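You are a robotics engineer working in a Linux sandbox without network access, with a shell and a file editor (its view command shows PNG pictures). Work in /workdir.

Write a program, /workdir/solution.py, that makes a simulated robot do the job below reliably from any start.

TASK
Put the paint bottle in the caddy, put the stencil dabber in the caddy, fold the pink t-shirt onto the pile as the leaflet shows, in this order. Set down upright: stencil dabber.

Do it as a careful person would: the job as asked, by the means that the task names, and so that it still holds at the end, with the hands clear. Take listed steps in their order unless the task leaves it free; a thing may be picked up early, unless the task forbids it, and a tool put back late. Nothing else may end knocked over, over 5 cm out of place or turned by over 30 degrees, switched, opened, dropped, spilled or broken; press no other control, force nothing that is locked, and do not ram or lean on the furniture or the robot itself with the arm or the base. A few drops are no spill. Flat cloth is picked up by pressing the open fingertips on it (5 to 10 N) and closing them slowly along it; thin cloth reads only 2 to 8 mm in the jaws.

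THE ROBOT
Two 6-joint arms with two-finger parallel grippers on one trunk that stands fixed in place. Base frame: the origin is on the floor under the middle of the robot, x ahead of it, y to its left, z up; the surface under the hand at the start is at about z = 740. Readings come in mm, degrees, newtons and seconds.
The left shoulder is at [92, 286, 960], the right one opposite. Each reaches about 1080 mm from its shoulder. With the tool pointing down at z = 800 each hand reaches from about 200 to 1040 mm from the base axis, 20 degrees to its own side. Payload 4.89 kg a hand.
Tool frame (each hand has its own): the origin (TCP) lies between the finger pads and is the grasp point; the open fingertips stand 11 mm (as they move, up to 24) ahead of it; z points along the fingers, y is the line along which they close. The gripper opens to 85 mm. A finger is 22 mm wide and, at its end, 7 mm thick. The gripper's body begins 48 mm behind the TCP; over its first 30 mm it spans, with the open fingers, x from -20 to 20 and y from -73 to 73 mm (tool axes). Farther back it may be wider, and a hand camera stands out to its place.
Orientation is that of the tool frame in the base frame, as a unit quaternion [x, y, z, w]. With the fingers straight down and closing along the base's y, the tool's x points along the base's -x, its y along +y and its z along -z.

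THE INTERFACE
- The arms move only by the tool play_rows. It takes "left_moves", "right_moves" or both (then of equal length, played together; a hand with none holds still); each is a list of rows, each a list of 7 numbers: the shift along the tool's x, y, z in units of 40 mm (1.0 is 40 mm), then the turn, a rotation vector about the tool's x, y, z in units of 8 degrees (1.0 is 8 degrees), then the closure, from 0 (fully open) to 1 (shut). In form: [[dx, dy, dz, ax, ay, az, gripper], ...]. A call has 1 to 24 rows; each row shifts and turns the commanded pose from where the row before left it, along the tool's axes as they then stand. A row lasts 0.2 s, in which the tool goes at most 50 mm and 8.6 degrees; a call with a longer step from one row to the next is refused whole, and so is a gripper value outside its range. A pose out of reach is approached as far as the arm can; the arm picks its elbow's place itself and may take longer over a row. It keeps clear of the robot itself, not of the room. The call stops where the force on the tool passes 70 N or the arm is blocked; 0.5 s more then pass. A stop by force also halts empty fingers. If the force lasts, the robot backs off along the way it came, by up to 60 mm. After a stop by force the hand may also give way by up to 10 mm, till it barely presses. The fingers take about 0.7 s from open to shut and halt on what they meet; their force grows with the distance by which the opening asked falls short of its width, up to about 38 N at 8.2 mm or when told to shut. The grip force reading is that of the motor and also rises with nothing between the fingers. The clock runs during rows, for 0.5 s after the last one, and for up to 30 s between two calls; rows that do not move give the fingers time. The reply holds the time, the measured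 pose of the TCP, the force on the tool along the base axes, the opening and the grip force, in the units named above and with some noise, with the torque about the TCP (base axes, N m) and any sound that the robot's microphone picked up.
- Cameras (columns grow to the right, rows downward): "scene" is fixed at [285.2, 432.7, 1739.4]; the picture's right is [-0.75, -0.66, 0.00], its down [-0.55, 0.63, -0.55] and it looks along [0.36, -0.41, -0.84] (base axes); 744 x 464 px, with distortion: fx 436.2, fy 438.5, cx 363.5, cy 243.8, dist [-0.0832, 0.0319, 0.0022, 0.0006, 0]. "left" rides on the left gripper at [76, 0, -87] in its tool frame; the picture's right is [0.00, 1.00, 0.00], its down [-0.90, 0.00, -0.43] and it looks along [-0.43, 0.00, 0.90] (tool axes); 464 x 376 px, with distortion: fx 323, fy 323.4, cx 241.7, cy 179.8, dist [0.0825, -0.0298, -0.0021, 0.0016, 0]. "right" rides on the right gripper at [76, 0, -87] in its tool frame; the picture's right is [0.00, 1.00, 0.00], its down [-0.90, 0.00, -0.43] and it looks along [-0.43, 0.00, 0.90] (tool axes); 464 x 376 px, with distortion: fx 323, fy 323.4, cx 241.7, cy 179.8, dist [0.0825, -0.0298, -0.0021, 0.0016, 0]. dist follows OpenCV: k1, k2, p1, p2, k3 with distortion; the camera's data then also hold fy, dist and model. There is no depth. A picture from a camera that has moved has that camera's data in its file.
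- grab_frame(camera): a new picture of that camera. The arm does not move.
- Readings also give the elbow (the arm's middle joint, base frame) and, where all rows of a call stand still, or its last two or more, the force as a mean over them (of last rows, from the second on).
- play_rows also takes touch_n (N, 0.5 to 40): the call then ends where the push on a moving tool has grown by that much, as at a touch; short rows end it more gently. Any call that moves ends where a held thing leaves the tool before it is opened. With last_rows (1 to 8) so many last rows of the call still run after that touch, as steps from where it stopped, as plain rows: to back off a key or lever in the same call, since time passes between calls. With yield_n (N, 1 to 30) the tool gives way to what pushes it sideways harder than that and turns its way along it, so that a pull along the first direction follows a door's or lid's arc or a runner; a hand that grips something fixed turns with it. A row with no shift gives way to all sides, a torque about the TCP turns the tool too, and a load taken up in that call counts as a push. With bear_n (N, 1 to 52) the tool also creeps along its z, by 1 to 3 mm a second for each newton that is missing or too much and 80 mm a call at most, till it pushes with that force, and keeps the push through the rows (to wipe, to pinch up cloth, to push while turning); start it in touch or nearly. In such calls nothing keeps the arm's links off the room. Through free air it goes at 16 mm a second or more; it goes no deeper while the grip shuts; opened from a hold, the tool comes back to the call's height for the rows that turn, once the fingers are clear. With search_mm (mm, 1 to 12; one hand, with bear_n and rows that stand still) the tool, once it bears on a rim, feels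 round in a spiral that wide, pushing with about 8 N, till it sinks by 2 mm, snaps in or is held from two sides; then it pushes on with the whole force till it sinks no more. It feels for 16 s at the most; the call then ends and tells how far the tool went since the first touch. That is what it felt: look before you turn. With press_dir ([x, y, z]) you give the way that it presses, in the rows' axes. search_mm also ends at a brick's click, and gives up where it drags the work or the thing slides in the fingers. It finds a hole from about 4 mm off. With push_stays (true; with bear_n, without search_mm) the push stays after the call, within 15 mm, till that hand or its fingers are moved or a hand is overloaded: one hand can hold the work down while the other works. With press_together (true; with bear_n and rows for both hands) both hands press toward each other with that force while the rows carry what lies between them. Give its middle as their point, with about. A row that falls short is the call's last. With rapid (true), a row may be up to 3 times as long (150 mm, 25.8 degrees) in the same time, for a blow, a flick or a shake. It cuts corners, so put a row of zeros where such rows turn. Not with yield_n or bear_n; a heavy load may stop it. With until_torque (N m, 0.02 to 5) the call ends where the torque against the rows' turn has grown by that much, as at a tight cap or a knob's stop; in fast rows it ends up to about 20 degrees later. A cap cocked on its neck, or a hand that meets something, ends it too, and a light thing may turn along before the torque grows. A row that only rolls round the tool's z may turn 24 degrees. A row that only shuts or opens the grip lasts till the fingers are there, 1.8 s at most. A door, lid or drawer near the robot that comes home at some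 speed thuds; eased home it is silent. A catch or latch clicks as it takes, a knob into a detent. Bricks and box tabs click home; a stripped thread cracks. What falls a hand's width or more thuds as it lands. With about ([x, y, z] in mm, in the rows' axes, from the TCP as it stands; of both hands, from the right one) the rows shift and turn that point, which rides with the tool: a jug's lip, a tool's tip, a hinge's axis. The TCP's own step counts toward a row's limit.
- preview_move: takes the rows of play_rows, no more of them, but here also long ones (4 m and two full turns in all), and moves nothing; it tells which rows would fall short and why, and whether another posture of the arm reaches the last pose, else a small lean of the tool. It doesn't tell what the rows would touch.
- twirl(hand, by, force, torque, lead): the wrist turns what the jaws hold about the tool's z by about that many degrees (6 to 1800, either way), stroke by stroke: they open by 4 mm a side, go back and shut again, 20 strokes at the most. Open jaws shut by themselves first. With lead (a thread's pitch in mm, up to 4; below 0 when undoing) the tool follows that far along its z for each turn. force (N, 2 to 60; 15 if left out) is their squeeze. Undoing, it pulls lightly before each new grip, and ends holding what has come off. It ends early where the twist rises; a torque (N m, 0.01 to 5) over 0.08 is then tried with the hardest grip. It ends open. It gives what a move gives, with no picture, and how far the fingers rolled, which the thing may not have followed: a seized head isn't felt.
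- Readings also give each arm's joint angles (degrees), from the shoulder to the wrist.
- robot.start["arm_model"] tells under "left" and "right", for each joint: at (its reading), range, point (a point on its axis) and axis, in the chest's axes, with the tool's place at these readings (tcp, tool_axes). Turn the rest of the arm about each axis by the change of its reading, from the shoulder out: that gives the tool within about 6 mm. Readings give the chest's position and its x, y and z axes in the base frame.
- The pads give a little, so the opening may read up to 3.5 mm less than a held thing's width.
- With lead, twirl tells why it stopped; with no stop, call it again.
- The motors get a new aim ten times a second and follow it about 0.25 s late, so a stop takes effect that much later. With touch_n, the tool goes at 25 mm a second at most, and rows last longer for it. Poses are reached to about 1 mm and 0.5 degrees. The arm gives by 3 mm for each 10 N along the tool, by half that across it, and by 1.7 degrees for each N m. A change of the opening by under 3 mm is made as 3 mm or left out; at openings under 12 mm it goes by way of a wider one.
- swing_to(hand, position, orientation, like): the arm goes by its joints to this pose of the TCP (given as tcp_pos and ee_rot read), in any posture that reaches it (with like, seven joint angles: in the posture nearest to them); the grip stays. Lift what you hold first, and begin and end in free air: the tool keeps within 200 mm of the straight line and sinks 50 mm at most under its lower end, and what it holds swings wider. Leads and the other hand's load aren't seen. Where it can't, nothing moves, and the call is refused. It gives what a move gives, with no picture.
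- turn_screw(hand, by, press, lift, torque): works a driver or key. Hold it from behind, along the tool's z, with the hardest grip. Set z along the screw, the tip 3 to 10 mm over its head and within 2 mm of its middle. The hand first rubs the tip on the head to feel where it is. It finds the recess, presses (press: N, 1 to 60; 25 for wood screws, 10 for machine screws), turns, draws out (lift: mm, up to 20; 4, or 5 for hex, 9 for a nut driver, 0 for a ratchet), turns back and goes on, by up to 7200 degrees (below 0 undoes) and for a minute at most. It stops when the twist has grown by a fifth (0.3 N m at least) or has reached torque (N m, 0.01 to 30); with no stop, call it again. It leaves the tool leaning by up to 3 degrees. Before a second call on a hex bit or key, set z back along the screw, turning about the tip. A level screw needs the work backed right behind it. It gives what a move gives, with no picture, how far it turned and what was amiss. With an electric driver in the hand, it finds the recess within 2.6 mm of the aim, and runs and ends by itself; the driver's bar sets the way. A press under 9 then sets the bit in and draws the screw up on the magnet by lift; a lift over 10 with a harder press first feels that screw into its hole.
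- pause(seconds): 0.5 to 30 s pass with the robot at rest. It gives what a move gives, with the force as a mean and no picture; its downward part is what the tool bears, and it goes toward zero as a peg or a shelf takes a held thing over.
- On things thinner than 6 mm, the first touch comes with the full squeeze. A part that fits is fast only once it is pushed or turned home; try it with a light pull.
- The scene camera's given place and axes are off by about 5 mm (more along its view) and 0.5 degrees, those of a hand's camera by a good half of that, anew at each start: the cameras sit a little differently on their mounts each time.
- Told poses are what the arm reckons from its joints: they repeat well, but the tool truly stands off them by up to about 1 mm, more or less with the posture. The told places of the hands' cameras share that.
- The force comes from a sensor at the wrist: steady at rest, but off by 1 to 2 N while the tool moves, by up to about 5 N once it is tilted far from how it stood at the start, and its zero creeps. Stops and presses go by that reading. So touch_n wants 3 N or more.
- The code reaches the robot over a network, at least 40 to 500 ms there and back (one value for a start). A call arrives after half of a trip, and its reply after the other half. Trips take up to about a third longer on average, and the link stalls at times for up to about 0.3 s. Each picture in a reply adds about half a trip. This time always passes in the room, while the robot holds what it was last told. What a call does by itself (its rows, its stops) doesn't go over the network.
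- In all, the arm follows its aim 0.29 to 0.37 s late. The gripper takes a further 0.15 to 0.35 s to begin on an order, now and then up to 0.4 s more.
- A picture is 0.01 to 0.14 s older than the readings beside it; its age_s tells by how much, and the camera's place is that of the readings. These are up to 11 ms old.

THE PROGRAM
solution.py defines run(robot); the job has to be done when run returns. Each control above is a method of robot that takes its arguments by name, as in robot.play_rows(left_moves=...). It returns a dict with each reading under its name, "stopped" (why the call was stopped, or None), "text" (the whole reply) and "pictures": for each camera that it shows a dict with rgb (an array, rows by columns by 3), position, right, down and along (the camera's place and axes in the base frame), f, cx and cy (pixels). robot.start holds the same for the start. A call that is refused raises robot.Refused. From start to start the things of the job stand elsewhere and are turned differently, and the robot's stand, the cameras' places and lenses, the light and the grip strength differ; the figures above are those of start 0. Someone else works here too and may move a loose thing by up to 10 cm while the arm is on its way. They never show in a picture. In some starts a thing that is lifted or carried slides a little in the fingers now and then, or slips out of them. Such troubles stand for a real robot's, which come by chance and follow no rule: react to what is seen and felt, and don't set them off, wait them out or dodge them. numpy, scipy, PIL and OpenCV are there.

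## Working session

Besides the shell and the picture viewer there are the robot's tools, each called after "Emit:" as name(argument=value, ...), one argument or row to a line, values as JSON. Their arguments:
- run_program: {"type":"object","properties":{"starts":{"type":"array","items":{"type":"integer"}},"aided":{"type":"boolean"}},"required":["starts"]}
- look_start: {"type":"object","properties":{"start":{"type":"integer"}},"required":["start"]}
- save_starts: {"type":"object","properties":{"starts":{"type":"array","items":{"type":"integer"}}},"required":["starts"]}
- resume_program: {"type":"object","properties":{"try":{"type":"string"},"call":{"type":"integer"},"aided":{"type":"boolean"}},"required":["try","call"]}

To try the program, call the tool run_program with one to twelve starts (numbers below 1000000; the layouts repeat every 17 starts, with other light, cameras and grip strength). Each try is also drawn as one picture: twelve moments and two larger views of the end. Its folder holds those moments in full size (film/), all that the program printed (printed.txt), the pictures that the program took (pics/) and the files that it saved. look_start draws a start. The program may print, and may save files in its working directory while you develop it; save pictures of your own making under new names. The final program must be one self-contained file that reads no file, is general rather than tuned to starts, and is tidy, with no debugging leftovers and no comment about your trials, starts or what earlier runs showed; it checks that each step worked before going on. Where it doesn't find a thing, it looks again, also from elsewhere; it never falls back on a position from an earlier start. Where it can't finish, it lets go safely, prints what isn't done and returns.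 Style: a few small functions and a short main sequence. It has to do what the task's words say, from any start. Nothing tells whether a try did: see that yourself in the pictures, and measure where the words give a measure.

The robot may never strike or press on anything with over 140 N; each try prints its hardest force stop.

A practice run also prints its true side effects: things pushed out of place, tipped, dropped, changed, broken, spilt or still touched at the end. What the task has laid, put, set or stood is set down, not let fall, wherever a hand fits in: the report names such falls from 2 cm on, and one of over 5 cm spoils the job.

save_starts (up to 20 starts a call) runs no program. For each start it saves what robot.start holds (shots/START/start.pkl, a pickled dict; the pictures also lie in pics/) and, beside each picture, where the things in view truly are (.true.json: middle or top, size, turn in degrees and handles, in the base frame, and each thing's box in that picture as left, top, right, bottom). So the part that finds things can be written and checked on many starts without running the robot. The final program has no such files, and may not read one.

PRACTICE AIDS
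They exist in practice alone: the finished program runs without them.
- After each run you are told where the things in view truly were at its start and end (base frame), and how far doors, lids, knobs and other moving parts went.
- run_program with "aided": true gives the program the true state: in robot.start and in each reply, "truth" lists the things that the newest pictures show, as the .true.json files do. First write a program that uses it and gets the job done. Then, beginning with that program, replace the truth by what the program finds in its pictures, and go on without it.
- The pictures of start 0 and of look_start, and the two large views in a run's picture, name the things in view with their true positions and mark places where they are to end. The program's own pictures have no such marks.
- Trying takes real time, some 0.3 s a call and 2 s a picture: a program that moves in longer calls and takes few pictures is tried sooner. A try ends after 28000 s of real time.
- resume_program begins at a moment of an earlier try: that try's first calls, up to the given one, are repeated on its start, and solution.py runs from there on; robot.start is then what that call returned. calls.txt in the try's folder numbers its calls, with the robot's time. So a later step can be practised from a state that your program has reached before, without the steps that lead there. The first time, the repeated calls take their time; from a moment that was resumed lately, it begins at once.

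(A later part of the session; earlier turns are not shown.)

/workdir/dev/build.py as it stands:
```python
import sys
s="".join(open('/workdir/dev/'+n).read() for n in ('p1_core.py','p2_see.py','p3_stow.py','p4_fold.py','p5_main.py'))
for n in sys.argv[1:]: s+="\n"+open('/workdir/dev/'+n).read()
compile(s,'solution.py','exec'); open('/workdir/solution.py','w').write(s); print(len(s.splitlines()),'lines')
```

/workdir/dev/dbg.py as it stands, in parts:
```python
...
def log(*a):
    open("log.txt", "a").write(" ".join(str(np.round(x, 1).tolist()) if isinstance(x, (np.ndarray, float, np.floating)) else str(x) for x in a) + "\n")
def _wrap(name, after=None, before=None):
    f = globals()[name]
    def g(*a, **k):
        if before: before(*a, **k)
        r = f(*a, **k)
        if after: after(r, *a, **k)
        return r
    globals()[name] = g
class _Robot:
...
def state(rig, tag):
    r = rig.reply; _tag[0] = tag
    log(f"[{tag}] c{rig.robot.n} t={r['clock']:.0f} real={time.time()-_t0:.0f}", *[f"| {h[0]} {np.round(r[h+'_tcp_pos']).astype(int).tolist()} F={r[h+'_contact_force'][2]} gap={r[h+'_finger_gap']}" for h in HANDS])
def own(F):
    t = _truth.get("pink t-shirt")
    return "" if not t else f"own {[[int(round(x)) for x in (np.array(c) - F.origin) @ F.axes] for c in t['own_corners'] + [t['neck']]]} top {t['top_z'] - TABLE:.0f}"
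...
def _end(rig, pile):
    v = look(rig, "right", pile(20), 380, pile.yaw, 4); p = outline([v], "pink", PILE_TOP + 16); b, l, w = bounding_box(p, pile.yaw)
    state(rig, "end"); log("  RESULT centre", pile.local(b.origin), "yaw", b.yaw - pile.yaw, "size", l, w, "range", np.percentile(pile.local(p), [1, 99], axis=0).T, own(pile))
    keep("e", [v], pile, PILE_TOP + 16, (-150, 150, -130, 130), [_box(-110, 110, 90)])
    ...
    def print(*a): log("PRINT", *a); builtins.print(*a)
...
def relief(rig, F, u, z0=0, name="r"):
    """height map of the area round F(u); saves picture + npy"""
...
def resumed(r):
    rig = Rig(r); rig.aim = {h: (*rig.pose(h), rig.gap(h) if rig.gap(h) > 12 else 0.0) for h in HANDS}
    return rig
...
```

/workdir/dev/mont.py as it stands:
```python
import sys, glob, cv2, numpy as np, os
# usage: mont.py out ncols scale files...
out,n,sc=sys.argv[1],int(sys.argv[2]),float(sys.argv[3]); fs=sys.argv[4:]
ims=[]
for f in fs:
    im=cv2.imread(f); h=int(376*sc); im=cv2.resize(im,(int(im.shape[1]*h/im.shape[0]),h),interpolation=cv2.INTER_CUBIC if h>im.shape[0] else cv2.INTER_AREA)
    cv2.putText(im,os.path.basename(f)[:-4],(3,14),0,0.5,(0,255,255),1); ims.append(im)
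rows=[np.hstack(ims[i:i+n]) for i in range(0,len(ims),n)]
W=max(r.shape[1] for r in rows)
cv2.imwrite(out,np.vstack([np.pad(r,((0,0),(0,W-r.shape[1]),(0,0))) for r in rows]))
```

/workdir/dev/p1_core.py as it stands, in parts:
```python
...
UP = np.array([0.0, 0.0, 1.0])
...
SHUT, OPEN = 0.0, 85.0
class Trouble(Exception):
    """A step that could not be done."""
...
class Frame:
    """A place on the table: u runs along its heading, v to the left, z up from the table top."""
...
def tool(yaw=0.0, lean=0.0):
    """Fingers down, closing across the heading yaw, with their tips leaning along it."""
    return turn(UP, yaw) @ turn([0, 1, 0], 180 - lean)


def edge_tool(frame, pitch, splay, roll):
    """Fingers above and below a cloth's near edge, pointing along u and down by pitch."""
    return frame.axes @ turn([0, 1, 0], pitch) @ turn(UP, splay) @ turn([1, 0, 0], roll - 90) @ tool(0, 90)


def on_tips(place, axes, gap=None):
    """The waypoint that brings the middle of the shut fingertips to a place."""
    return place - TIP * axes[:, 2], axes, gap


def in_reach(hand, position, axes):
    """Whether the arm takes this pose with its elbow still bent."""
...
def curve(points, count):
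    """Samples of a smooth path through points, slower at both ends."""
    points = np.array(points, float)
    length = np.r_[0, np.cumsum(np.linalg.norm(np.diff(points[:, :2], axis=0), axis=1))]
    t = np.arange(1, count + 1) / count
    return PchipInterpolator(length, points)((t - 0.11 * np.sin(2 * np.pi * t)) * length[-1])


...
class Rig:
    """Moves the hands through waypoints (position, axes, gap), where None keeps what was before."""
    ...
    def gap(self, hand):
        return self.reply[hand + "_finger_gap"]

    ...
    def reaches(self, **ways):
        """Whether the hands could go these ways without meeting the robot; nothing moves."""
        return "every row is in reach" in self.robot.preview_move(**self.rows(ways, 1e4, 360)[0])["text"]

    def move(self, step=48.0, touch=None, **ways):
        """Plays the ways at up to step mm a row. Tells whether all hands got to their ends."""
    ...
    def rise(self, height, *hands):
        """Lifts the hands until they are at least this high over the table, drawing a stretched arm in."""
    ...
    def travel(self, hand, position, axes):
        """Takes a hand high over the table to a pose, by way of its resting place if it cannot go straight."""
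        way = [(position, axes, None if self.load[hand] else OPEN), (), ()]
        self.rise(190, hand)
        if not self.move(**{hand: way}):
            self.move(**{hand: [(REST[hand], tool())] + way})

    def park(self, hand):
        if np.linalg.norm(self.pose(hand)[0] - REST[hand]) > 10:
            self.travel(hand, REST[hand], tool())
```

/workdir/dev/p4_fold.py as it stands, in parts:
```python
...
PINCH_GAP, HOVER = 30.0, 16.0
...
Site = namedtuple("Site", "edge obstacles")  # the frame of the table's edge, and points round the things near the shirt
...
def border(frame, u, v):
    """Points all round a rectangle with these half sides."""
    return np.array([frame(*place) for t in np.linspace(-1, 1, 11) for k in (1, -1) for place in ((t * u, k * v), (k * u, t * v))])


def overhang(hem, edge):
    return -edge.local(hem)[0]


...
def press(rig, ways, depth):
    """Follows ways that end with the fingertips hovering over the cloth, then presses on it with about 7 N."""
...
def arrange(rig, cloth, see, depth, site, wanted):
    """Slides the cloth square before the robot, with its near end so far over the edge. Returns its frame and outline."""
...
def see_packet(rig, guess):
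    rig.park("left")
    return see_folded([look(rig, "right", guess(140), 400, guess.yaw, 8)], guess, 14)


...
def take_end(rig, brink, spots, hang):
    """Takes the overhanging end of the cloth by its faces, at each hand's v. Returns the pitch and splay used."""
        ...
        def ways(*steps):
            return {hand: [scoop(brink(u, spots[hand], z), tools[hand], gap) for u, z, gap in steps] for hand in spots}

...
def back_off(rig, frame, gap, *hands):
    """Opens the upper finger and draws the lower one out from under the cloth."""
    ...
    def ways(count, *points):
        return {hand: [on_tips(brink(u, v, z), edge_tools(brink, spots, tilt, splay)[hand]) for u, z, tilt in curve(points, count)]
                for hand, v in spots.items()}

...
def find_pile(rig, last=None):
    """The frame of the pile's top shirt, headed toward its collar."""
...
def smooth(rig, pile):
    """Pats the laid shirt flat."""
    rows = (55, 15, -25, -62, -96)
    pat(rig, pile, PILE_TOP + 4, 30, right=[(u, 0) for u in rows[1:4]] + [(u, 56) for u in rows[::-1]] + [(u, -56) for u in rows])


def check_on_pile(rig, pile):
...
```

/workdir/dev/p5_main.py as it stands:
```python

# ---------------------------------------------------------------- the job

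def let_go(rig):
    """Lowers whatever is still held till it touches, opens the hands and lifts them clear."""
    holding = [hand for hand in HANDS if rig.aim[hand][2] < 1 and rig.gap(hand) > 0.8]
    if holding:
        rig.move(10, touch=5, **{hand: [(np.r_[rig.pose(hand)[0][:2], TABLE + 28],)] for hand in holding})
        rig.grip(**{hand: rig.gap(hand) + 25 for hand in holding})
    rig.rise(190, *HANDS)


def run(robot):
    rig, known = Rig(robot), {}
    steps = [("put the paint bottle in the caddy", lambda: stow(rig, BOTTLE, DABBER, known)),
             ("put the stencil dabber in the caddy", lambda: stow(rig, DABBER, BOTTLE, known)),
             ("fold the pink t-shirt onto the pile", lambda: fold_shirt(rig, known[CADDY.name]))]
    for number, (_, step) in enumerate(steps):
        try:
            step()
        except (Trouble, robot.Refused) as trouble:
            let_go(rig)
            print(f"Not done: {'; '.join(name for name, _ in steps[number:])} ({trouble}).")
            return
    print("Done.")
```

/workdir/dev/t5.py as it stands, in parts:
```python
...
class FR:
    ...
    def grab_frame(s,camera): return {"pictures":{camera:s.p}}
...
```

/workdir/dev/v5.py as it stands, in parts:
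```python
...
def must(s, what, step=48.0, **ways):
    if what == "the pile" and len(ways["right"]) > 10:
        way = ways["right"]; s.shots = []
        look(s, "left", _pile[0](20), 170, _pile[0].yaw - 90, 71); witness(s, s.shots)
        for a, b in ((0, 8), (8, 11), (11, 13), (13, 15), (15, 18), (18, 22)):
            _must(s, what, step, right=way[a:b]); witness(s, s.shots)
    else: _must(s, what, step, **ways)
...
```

View /workdir/runs/038_start1/film.png

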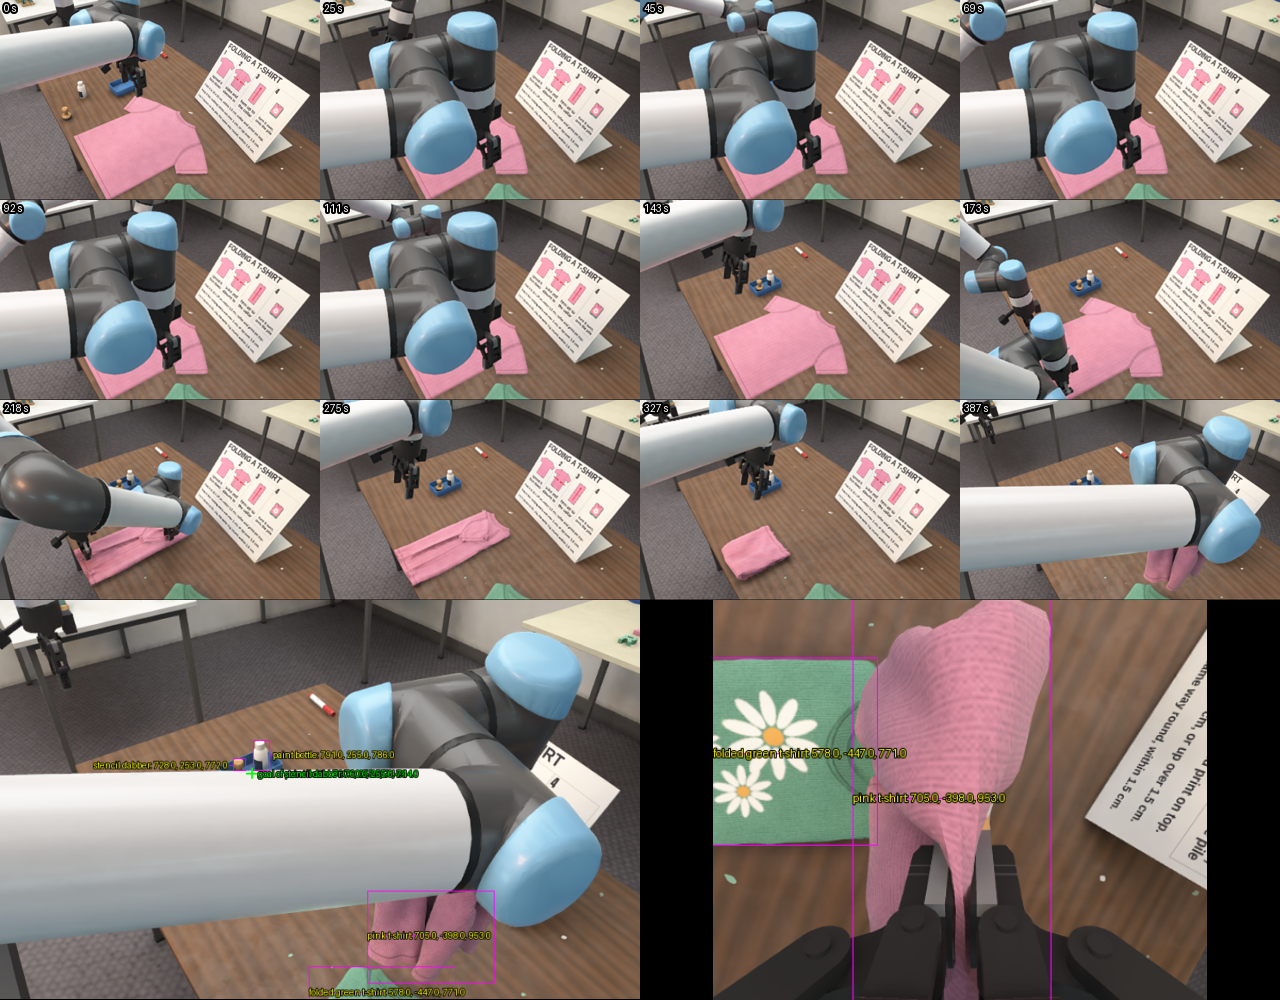

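```bash
cd /workdir
cp dev/p4_fold.py dev/p4_foldgrip.bak
cat > dev/mkres.py <<'E'
"""mkres.py run_dir : writes res.py with the site, pile and packet of that try just after the hem fold; prints the call numbers"""
import sys,re,ast
L=open(f'/workdir/runs/{sys.argv[1]}/log.txt').read().splitlines()
g=lambda k,L=L:[l for l in L if l.startswith(k)]
def fr(l): m=re.search(r'(\[[^\]]*\]) (-?[\d.]+)',l); return f"Frame({m[1]}, {m[2]})"
i=[k for k,l in enumerate(L) if l.startswith('[hem]')][0]
trim=re.search(r'trim (\[[^\]]*\])',g('  frame')[0])[1]
cad=re.search(r'(\[[^\]]*\])',g('  find caddy')[-1])[1]
open('/workdir/dev/res.py','w').write(f"R_EDGE, R_PILE, R_PACKET, R_TRIM, R_CADDY = {fr(g('  edge')[0])}, {fr(g('  pile')[0])}, {fr(g('  cloth',L[i:])[0])}, np.array({trim}), Frame({cad})\n")
print([l[:24] for l in L[i:] if l.startswith('[')])
E
python3 dev/mkres.py 038_start3; cat dev/res.py
cat > dev/v6.py <<'E'
def spin(rig, packet, length):
    """Presses on the middle of the folded shirt and turns it half round. Returns the frame of its new near end."""
    middle = packet(length / 2)
    press(rig, {"right": [on_tips(middle + (z - 13) * UP, tool(packet.yaw + 90), OPEN) for z in (130, HOVER + 6)]}, 3)
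    rig.move(right=[(None, tool(packet.yaw + 90 - angle)) for angle in range(6, 181, 6)] + [(), (), (rig.aim["right"][0] + 50 * UP,)])
    rig.rise(190, "right")
    return packet


def turn_over(rig, packet, site, pile):
    packet, polygon = see_packet(rig, packet)
    packet = spin(rig, packet, polygon[:, 0].max())
    for _ in range(3):
        packet, polygon = arrange(rig, packet, see_packet, -4, site, 42)
        pile, hang = find_pile(rig, pile), overhang(packet(), site.edge)
        brink = Frame(packet(hang), packet.yaw)
        pitch, splay = take_end(rig, brink, {"right": 0}, hang)
        if 1.5 < rig.gap("right") < 20:
            break
        back_off(rig, brink, 50, "right")
    else:
        raise Trouble("the folded shirt could not be taken")
    lay_on_pile(rig, brink, pile, pitch, splay, polygon[:, 0].max() / 2 - hang + 4)
    state(rig, "turned"); _end(rig, pile); relief(rig, pile, 0, 42)
    return pile


def lay_on_pile(rig, brink, pile, pitch, splay, end):
    def way(frame, count, *points):
        return [on_tips(frame(u, 0, z), edge_tool(frame, tilt, splay, 0)) for u, z, tilt in curve(points, count)]

    rig.must("the lift", right=way(brink, 12, (-4, 6, pitch), (25, 110, max(pitch, 65)), (90, 215, 85), (120, 280, 90)))
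    rig.must("the pile", 30, right=way(pile, 1, (0, 0, 0), (-118, 280, 90)))
    for last in range(135, 70, -5):
        laying = way(pile, 22, (-118, 280, 90), (-112, 222, 90), (-60, 210, min(last, 105)), (5, 170, min(last, 120)),
                     (end - 22, 110, min(last, 130)), (end - 6, 74, last), (end, 54, last))
        if rig.reaches(right=laying + [(laying[-1][0] + 40 * pile.axes[:, 0] + 10 * UP,)]):
            break
    log("  last", last, "end", end)
    shots = []
    eye = Frame(pile(-10), pile.yaw - 90)(-480, 0, 170); axes = tool(pile.yaw - 90, 72 - 25.5)
    rig.travel("left", eye - axes @ [76, 0, -87], axes); witness(rig, shots)
    for a, b in ((0, 8), (8, 11), (11, 13), (13, 15), (15, 18), (18, 22)):
        rig.must("the pile", right=laying[a:b]); witness(rig, shots)
    back_off(rig, Frame(pile(), pile.yaw + 180), 30, "right")
    witness(rig, shots); cv2.imwrite("w.png", np.vstack([np.hstack(shots[:4]), np.hstack(shots[4:])])); rig.park("left")


def witness(rig, shots):
    v = rig.robot.grab_frame(camera="left")["pictures"]["left"]["rgb"]; shots.append(v[::-1, ::-1, ::-1][40:320, 60:390])
E
cat > dev/v7.py <<'E'
def variant(r):
    rig = resumed(r); rig.trim["right"] = R_TRIM
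    site = Site(R_EDGE, np.vstack([border(R_CADDY, 70, 45), border(R_PILE, 115, 95)]))
    pile = turn_over(rig, R_PACKET, site, R_PILE)
    smooth(rig, pile); check_on_pile(rig, pile)
E
cd dev; python3 build.py dbg.py res.py v6.py v7.py
```

```text
['[hem] c197 t=299 real=73', '[pat] c203 t=314 real=76', '[pat] c206 t=321 real=80', '[press] c211 t=331 real=', '[take_end (42, 3) hang 2']
R_EDGE, R_PILE, R_PACKET, R_TRIM, R_CADDY = Frame([549.8, -196.1], -0.0), Frame([819.7, -628.1], -20.7), Frame([570.7, -134.0], 0.3), np.array([1.99, 0.16, -0.44, -0.09, 0.17, 0.07]), Frame([817.9, 219.1])
1157 lines
```

Emit:
resume_program(
  try="038_start3",
  call=203,
  aided=true,
)

```text
start 3: the program ran to its end; ended at 471 s after 96 calls; force stops 0; side effects: none; picture: runs/039_start3/film.png
truly, at the start (base frame, mm): paint bottle middle [621.0, 167.0, 782.0], turned -135.0 degrees; caddy top [819.0, 219.0, 744.0], turned -90.0 degrees; stencil dabber middle [619.0, 52.0, 768.0], turned 122.0 degrees; pink t-shirt middle [806.0, -191.0, 742.0], its own corners (two of the hem, then the upper outer ends) [[578.0, -362.0, 742.0], [571.0, -29.0, 742.0], [916.0, 64.0, 743.0], [926.0, -441.0, 743.0]], the middle of its top edge [1009.0, -187.0, 742.0], 100% lying open; caddy middle [819.0, 219.0, 757.0], turned -90.0 degrees
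truly, at the end (base frame, mm): pink t-shirt middle [833.0, -634.0, 794.0], its own corners (two of the hem, then the upper outer ends) [[879.0, -649.0, 818.0], [944.0, -705.0, 777.0], [871.0, -572.0, 794.0], [823.0, -693.0, 796.0]], the middle of its top edge [893.0, -662.0, 799.0], 25% lying open; folded green t-shirt middle [823.0, -629.0, 771.0], turned -111.0 degrees; folded green t-shirt middle [817.0, -633.0, 750.0], turned -114.0 degrees
CRASH
```

```bash
cd /workdir; W=300 dev/L 039 3 | tail -30; ls runs/039_start3; python3 dev/mont.py /tmp/m.png 6 1 runs/039_start3/p0*.png runs/039_start3/e*.png runs/039_start3/r[0-9]*.png
```

```text
  cloth [567.1,-134.4] 0.2 size 221.9 189.4 own [[212,-30,5],[208,45,5],[112,-71,15],[120,67,8],[211,5,2]] top 30
  cloth [565.0,-140.4] 3.4 size 223.3 188.3 own [[13,30,5],[16,-44,5],[111,70,15],[103,-66,7],[13,-4,2]] top 31
  slide by [-57.1,3.4] -2.4 to [507.8,-140.4]
  cloth [516.7,-137.9] 0.2 size 215.3 189.9 own [[12,31,-10],[12,-41,-9],[103,71,13],[96,-65,6],[13,-5,-15]] top 30
  slide by [-8.9,0.0] 0.0 to [507.8,-137.9]
  cloth [511.1,-137.0] -0.7 size 212.9 192.0 own [[15,30,-17],[13,-42,-15],[99,72,12],[95,-65,6],[16,-6,-22]] top 29
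[take_end (42,3) hang 39] c37 | l [422,380,1061] F=0.2 gap=84.8 | r [532,-139,766] F=-0.4 gap=4.1
  last 95 end 71.8
  !! call 49 None ['left hand : row 15 (row 15: joint 3 at its end (1 is at the shoulder); short by 17.0 mm and 2.0 degrees)'] [840.0,-161.0,933.0] [709.0,-588.0,1044.0]
  !! call 51 None ['left hand : row 12 (row 12: joint 3 at its end (1 is at the shoulder); short by 18.0 mm and 2.0 degrees)'] [842.0,-159.0,933.0] [709.0,-588.0,1044.0]
[back_off] c64 | l [841,-159,934] F=0.2 gap=84.8 | r [888,-655,818] F=0.8 gap=4.1
  tilt 95.1
[turned] c68 | l [420,380,1061] F=0.4 gap=84.8 | r [881,-656,930] F=-0.1 gap=30.0
  RESULT centre [35.6,2.0] yaw 3.9 size 227.2 185.9 range [[-75.7,151.2],[-90.2,94.8]] own [[56,-1,87],[139,-27,44],[28,68,62],[25,-56,61],[79,-4,62]] top 105
  relief 6 own [[56,-1,87],[139,-27,44],[28,68,62],[25,-56,61],[79,-4,62]] top 105
  relief 7 own [[63,1,78],[144,-28,37],[28,71,54],[26,-60,56],[81,-6,59]] top 89
  RESULT centre [31.2,1.7] yaw 4.6 size 225.9 187.1 range [[-80.9,145.6],[-90.9,95.5]] own [[63,1,78],[144,-28,37],[28,71,54],[26,-60,56],[81,-6,59]] top 89
Traceback (most recent call last):
  File "solution.py",line 1054,in run
    variant(r) if "variant" in globals() else _run(r)
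    ~~~~~~~^^^
  File "solution.py",line 1157,in variant
    smooth(rig,pile); check_on_pile(rig,pile)
                       ~~~~~~~~~~~~~^^^^^^^^^^^
  File "solution.py",line 966,in g
    r = f(*a,**k)
  File "solution.py",line 915,in check_on_pile
    raise Trouble(f"the shirt lies {off:.0f} mm off the pile's edges")
<run_path>.Trouble: the shirt lies 36 mm off the pile's edges

calls.txt
e05.png
e08.png
film
film.png
log.txt
p01.png
p02.png
p03.png
p04.png
pics
printed.txt
r06.npy
r06.png
r07.npy
r07.png
solution.py
store.pkl
w.png
```

View /tmp/m.png

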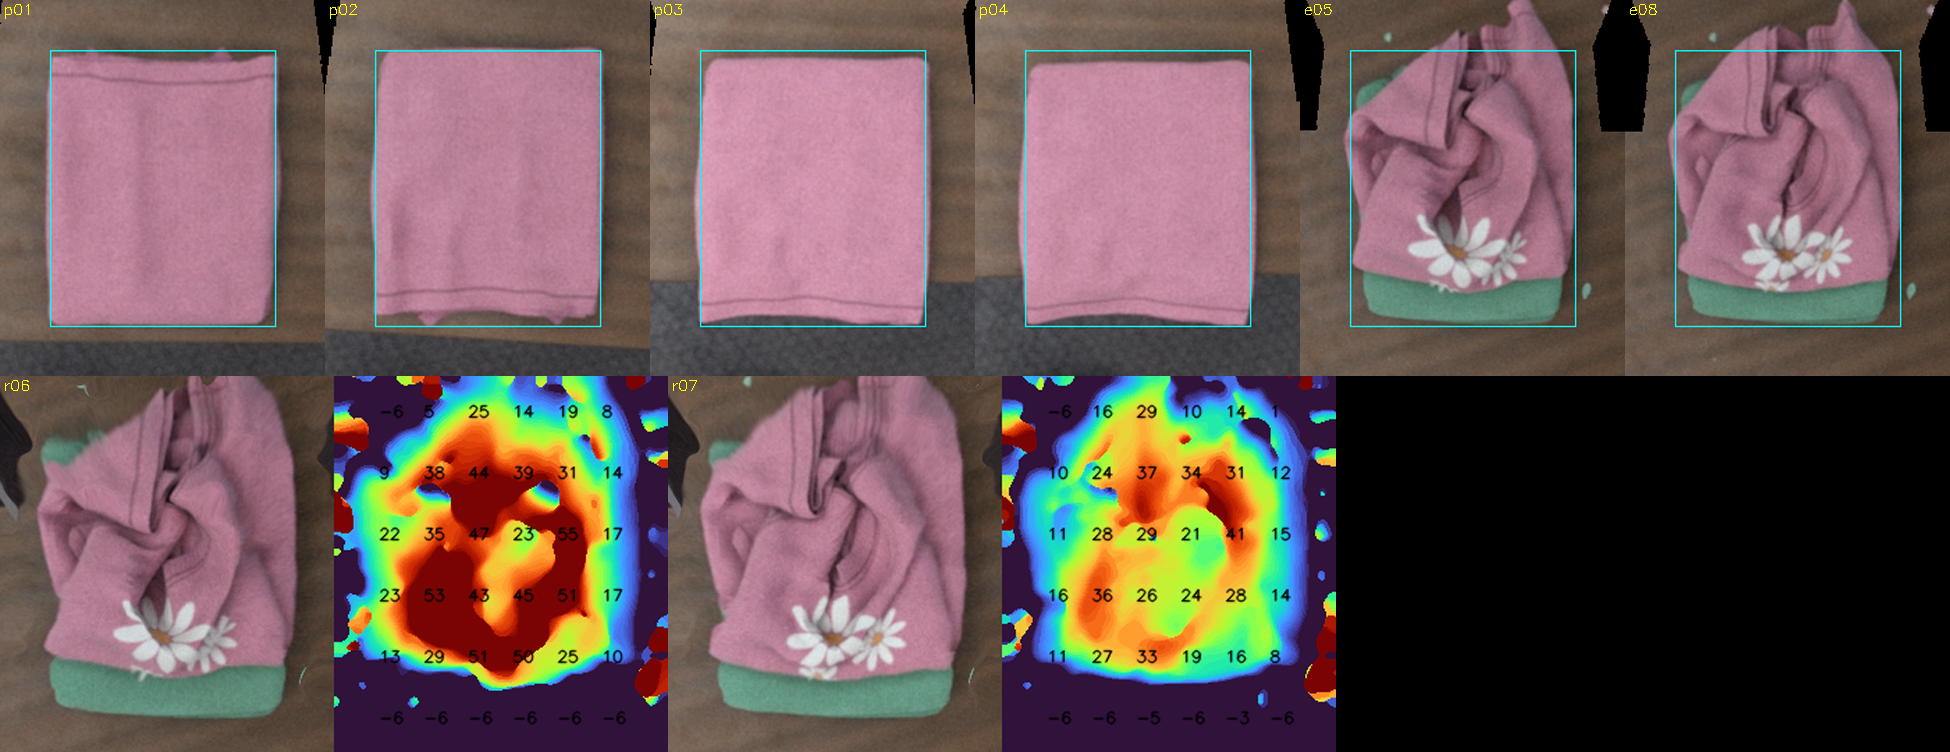

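View /workdir/runs/039_start3/w.png

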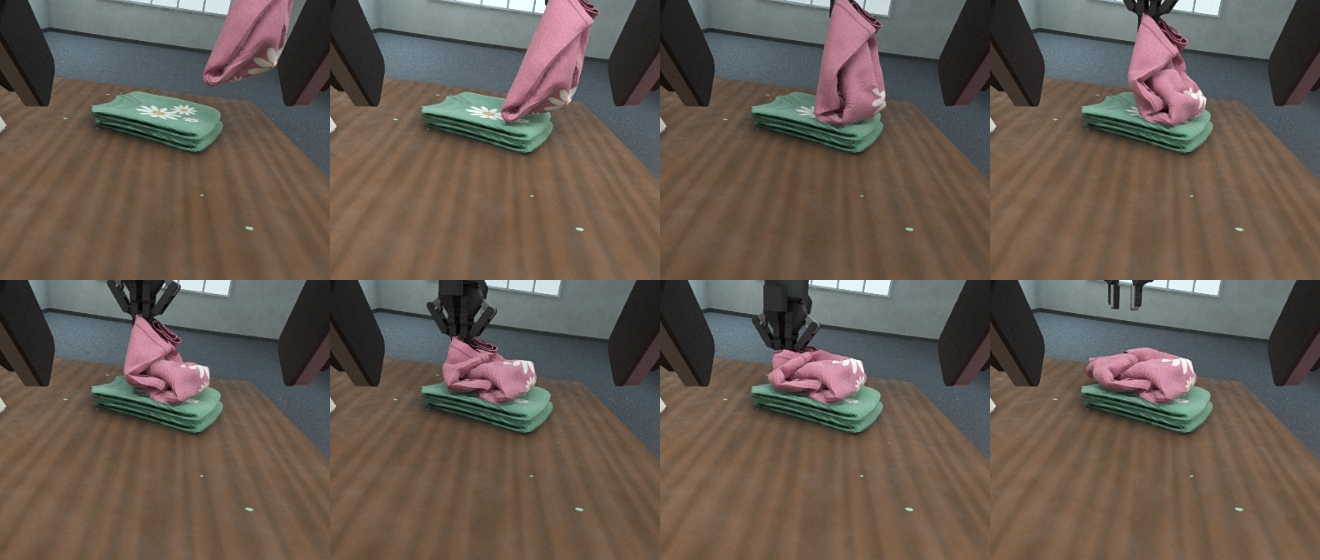

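```bash
cd /workdir/dev
cat > v5.py <<'E'
# witness the landing with the left camera
_must = Rig.must; _pile = [None]
_wrap("find_pile", lambda r, rig, *a: _pile.__setitem__(0, r))
def witness(rig, shots):
    v = rig.robot.grab_frame(camera="left")["pictures"]["left"]["rgb"]; shots.append(cv2.resize(v[::-1, ::-1, ::-1][10:230, 110:340], None, fx=2, fy=2, interpolation=cv2.INTER_CUBIC))
    t = _truth["pink t-shirt"]; log("    w", own(_pile[0]))
def must(s, what, step=48.0, **ways):
    if what == "the pile" and len(ways["right"]) > 10:
        way = ways["right"]; s.shots = []; pile = _pile[0]
        for d in range(430, 700, 20):
            eye = Frame(pile(30), pile.yaw - 90)(-d, 0, 170); axes = tool(pile.yaw - 90, 78 - 25.5); pos = eye - axes @ [76, 0, -87]
            if in_reach("left", pos, axes): break
        s.travel("left", pos, axes); witness(s, s.shots)
        n = len(way); cuts = [0] + [round(n * k) for k in (0.36, 0.5, 0.6, 0.7, 0.82, 1)]
        for a, b in zip(cuts, cuts[1:]):
            _must(s, what, step, right=way[a:b]); witness(s, s.shots)
    else: _must(s, what, step, **ways)
Rig.must = must
def _after(r, rig, *a):
    witness(rig, rig.shots); cv2.imwrite("w.png", np.vstack([np.hstack(rig.shots[:4]), np.hstack(rig.shots[4:])])); rig.park("left")
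_wrap("lay_on_pile", _after)
E
python3 build.py dbg.py res.py v5.py v7.py
```

```text
1128 lines
```

Emit:
resume_program(
  try="038_start3",
  call=203,
  aided=true,
)

```text
start 3: the program ran to its end; ended at 431 s after 67 calls; force stops 0; side effects: none; picture: runs/040_start3/film.png
truly, at the start (base frame, mm): paint bottle middle [621.0, 167.0, 782.0], turned -135.0 degrees; caddy top [819.0, 219.0, 744.0], turned -90.0 degrees; stencil dabber middle [619.0, 52.0, 768.0], turned 122.0 degrees; pink t-shirt middle [806.0, -191.0, 742.0], its own corners (two of the hem, then the upper outer ends) [[578.0, -362.0, 742.0], [571.0, -29.0, 742.0], [916.0, 64.0, 743.0], [926.0, -441.0, 743.0]], the middle of its top edge [1009.0, -187.0, 742.0], 100% lying open; caddy middle [819.0, 219.0, 757.0], turned -90.0 degrees
truly, at the end (base frame, mm): pink t-shirt middle [816.0, -626.0, 795.0], its own corners (two of the hem, then the upper outer ends) [[958.0, -607.0, 790.0], [909.0, -715.0, 789.0], [852.0, -566.0, 793.0], [811.0, -697.0, 797.0]], the middle of its top edge [918.0, -672.0, 796.0], 25% lying open; folded green t-shirt middle [823.0, -629.0, 771.0], turned -111.0 degrees; folded green t-shirt middle [817.0, -633.0, 750.0], turned -114.0 degrees
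```

```bash
cd /workdir; W=200 dev/L 040 3 | grep -v '!!'; python3 dev/mont.py /tmp/m.png 6 1 runs/040_start3/e*.png runs/040_start3/r[0-9]*.png
```

```text
== 3
  cloth [567.8,-135.1] 0.4 size 221.4 189.8 own [[211,-30,5],[208,45,5],[111,-71,15],[120,67,8],[210,5,2]] top 30
  slide by [-50.0,0.4] 0.0 to [517.8,-135.1]
  cloth [520.6,-133.5] 0.4 size 219.8 189.8 own [[208,-33,5],[206,43,5],[110,-72,14],[118,66,7],[209,3,2]] top 30
[take_end (42,3) hang 29] c22 | l [418,379,1060] F=-0.1 gap=85.3 | r [532,-135,767] F=0.8 gap=4.9
    w own [[160,46,89],[135,-20,90],[148,60,203],[143,-61,196],[168,1,112]] top 322
    w own [[148,50,15],[124,-30,26],[128,59,127],[128,-61,121],[151,4,36]] top 246
    w own [[135,65,23],[121,-41,36],[66,62,111],[53,-61,100],[127,-12,36]] top 224
    w own [[135,65,31],[118,-46,39],[41,63,89],[32,-60,76],[126,-16,44]] top 191
    w own [[133,68,42],[118,-47,42],[24,64,64],[25,-64,59],[120,-14,51]] top 151
    w own [[133,65,45],[118,-47,44],[22,68,55],[25,-67,58],[117,-13,55]] top 102
    w own [[122,65,54],[114,-45,49],[6,69,56],[14,-67,60],[105,-6,61]] top 79
[back_off] c43 | l [914,2,948] F=0.2 gap=85.3 | r [744,-599,811] F=-0.5 gap=4.1
  tilt 139.8
    w own [[122,68,50],[114,-46,47],[8,70,56],[16,-66,59],[107,-7,58]] top 83
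[turned] c47 | l [420,381,1060] F=0.1 gap=85.3 | r [720,-590,930] F=-1.9 gap=35.9
  RESULT centre [8.5,-1.1] yaw 0.2 size 222.8 174.8 range [[-102.8,119.7],[-88.2,85.8]] own [[122,68,50],[114,-46,47],[8,70,56],[16,-66,59],[107,-7,58]] top 83
  relief 4 own [[122,69,50],[114,-49,49],[8,70,53],[16,-67,57],[108,-6,56]] top 71
  RESULT centre [4.6,0.7] yaw 1.5 size 229.2 173.5 range [[-109.9,118.3],[-86.5,85.4]] own [[122,69,50],[114,-49,49],[8,70,53],[16,-67,57],[108,-6,56]] top 71
```

View /workdir/runs/040_start3/w.png

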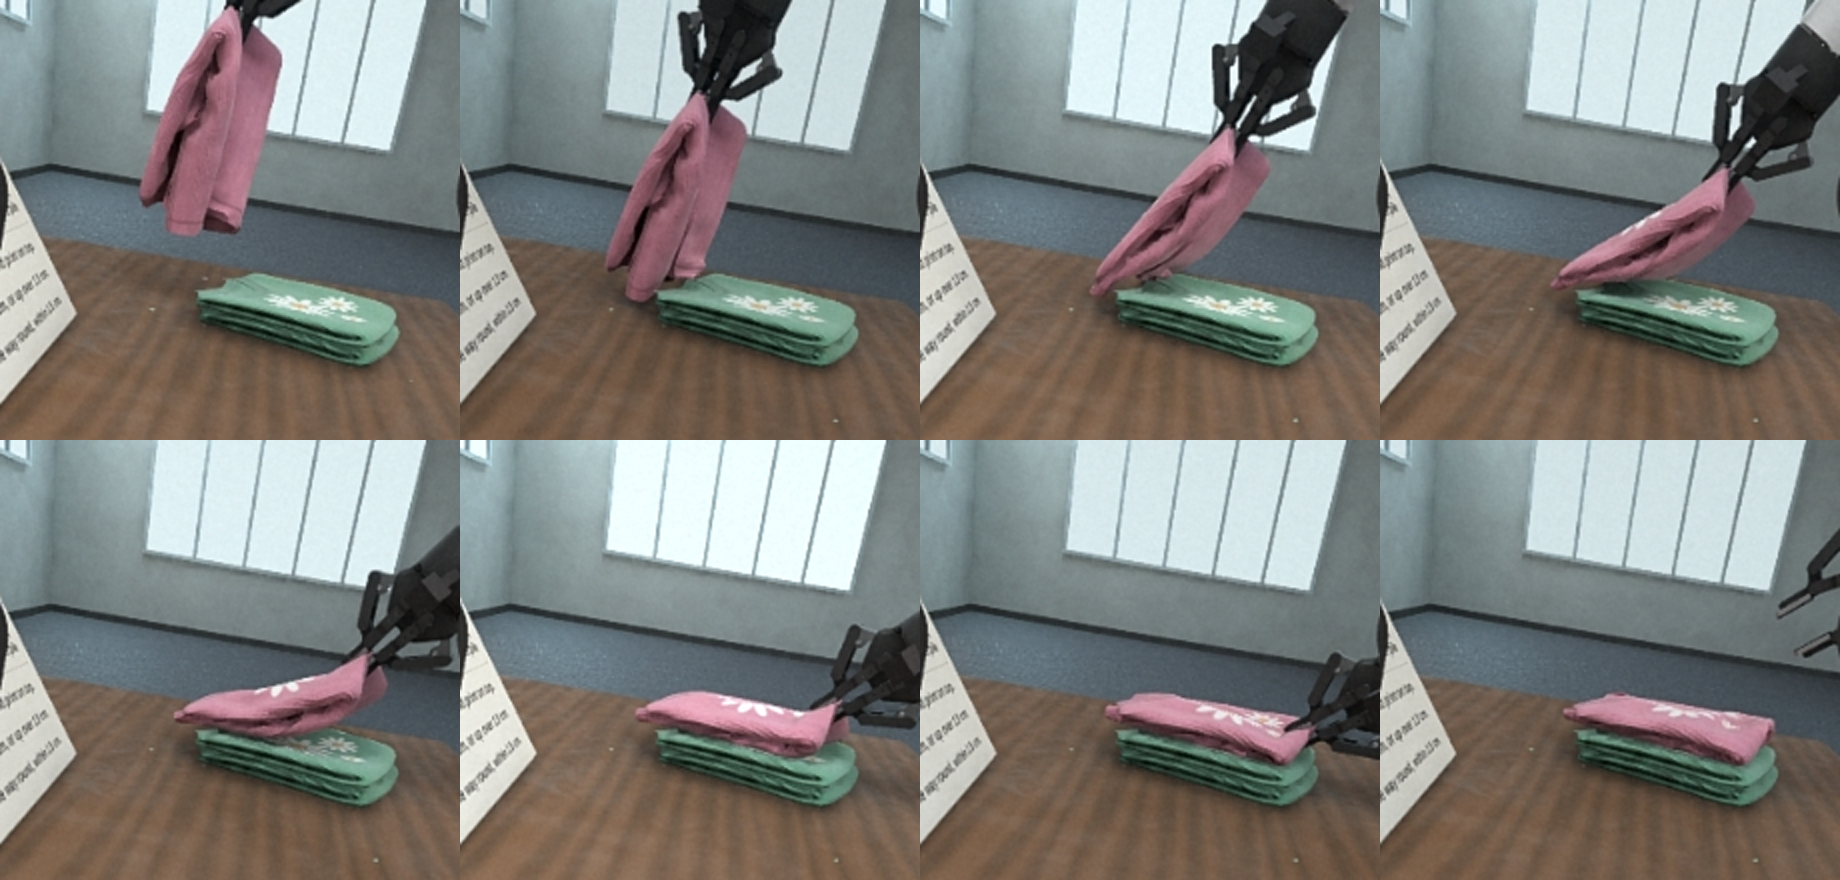

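View /tmp/m.png

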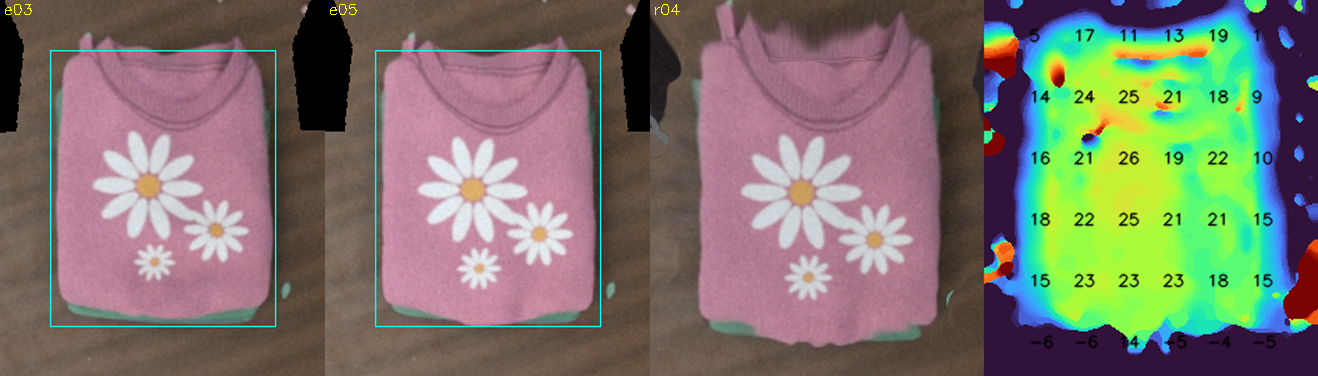

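```bash
cd /workdir/dev; cat > v8.py <<'E'
# hanging state over time; hem pats on for half of the starts
_must = Rig.must; _pile = [None]; _brink = [None]
_wrap("find_pile", lambda r, rig, *a: _pile.__setitem__(0, r))
_wrap("lay_on_pile", before=lambda rig, b, *a: _brink.__setitem__(0, b))
def hung(s, tag, F):
    s.robot.pause(seconds=0.5) if tag.endswith("+") else None
    log("    H", tag, own(F))
def must(s, what, step=48.0, **ways):
    _must(s, what, step, **ways)
    if what == "the lift" and "left" not in ways:
        hung(s, "lift", _brink[0]); s.robot.pause(seconds=1); hung(s, "lift+", _brink[0])
    if what == "the pile" and len(ways["right"]) < 10:
        hung(s, "spun", _pile[0]); hung(s, "spun+", _pile[0]); s.robot.pause(seconds=1); hung(s, "spun++", _pile[0])
Rig.must = must
_pat = pat
def pat(rig, cloth, height, gap, **spots):
    if height == 3 and "left" in spots:
        on = int(rig.robot.start["left_tcp_pos"][0]) % 2; log("    H pats", on)
        if not on: return
    _pat(rig, cloth, height, gap, **spots)
E
python3 build.py dbg.py v8.py
```

```text
1119 lines
```

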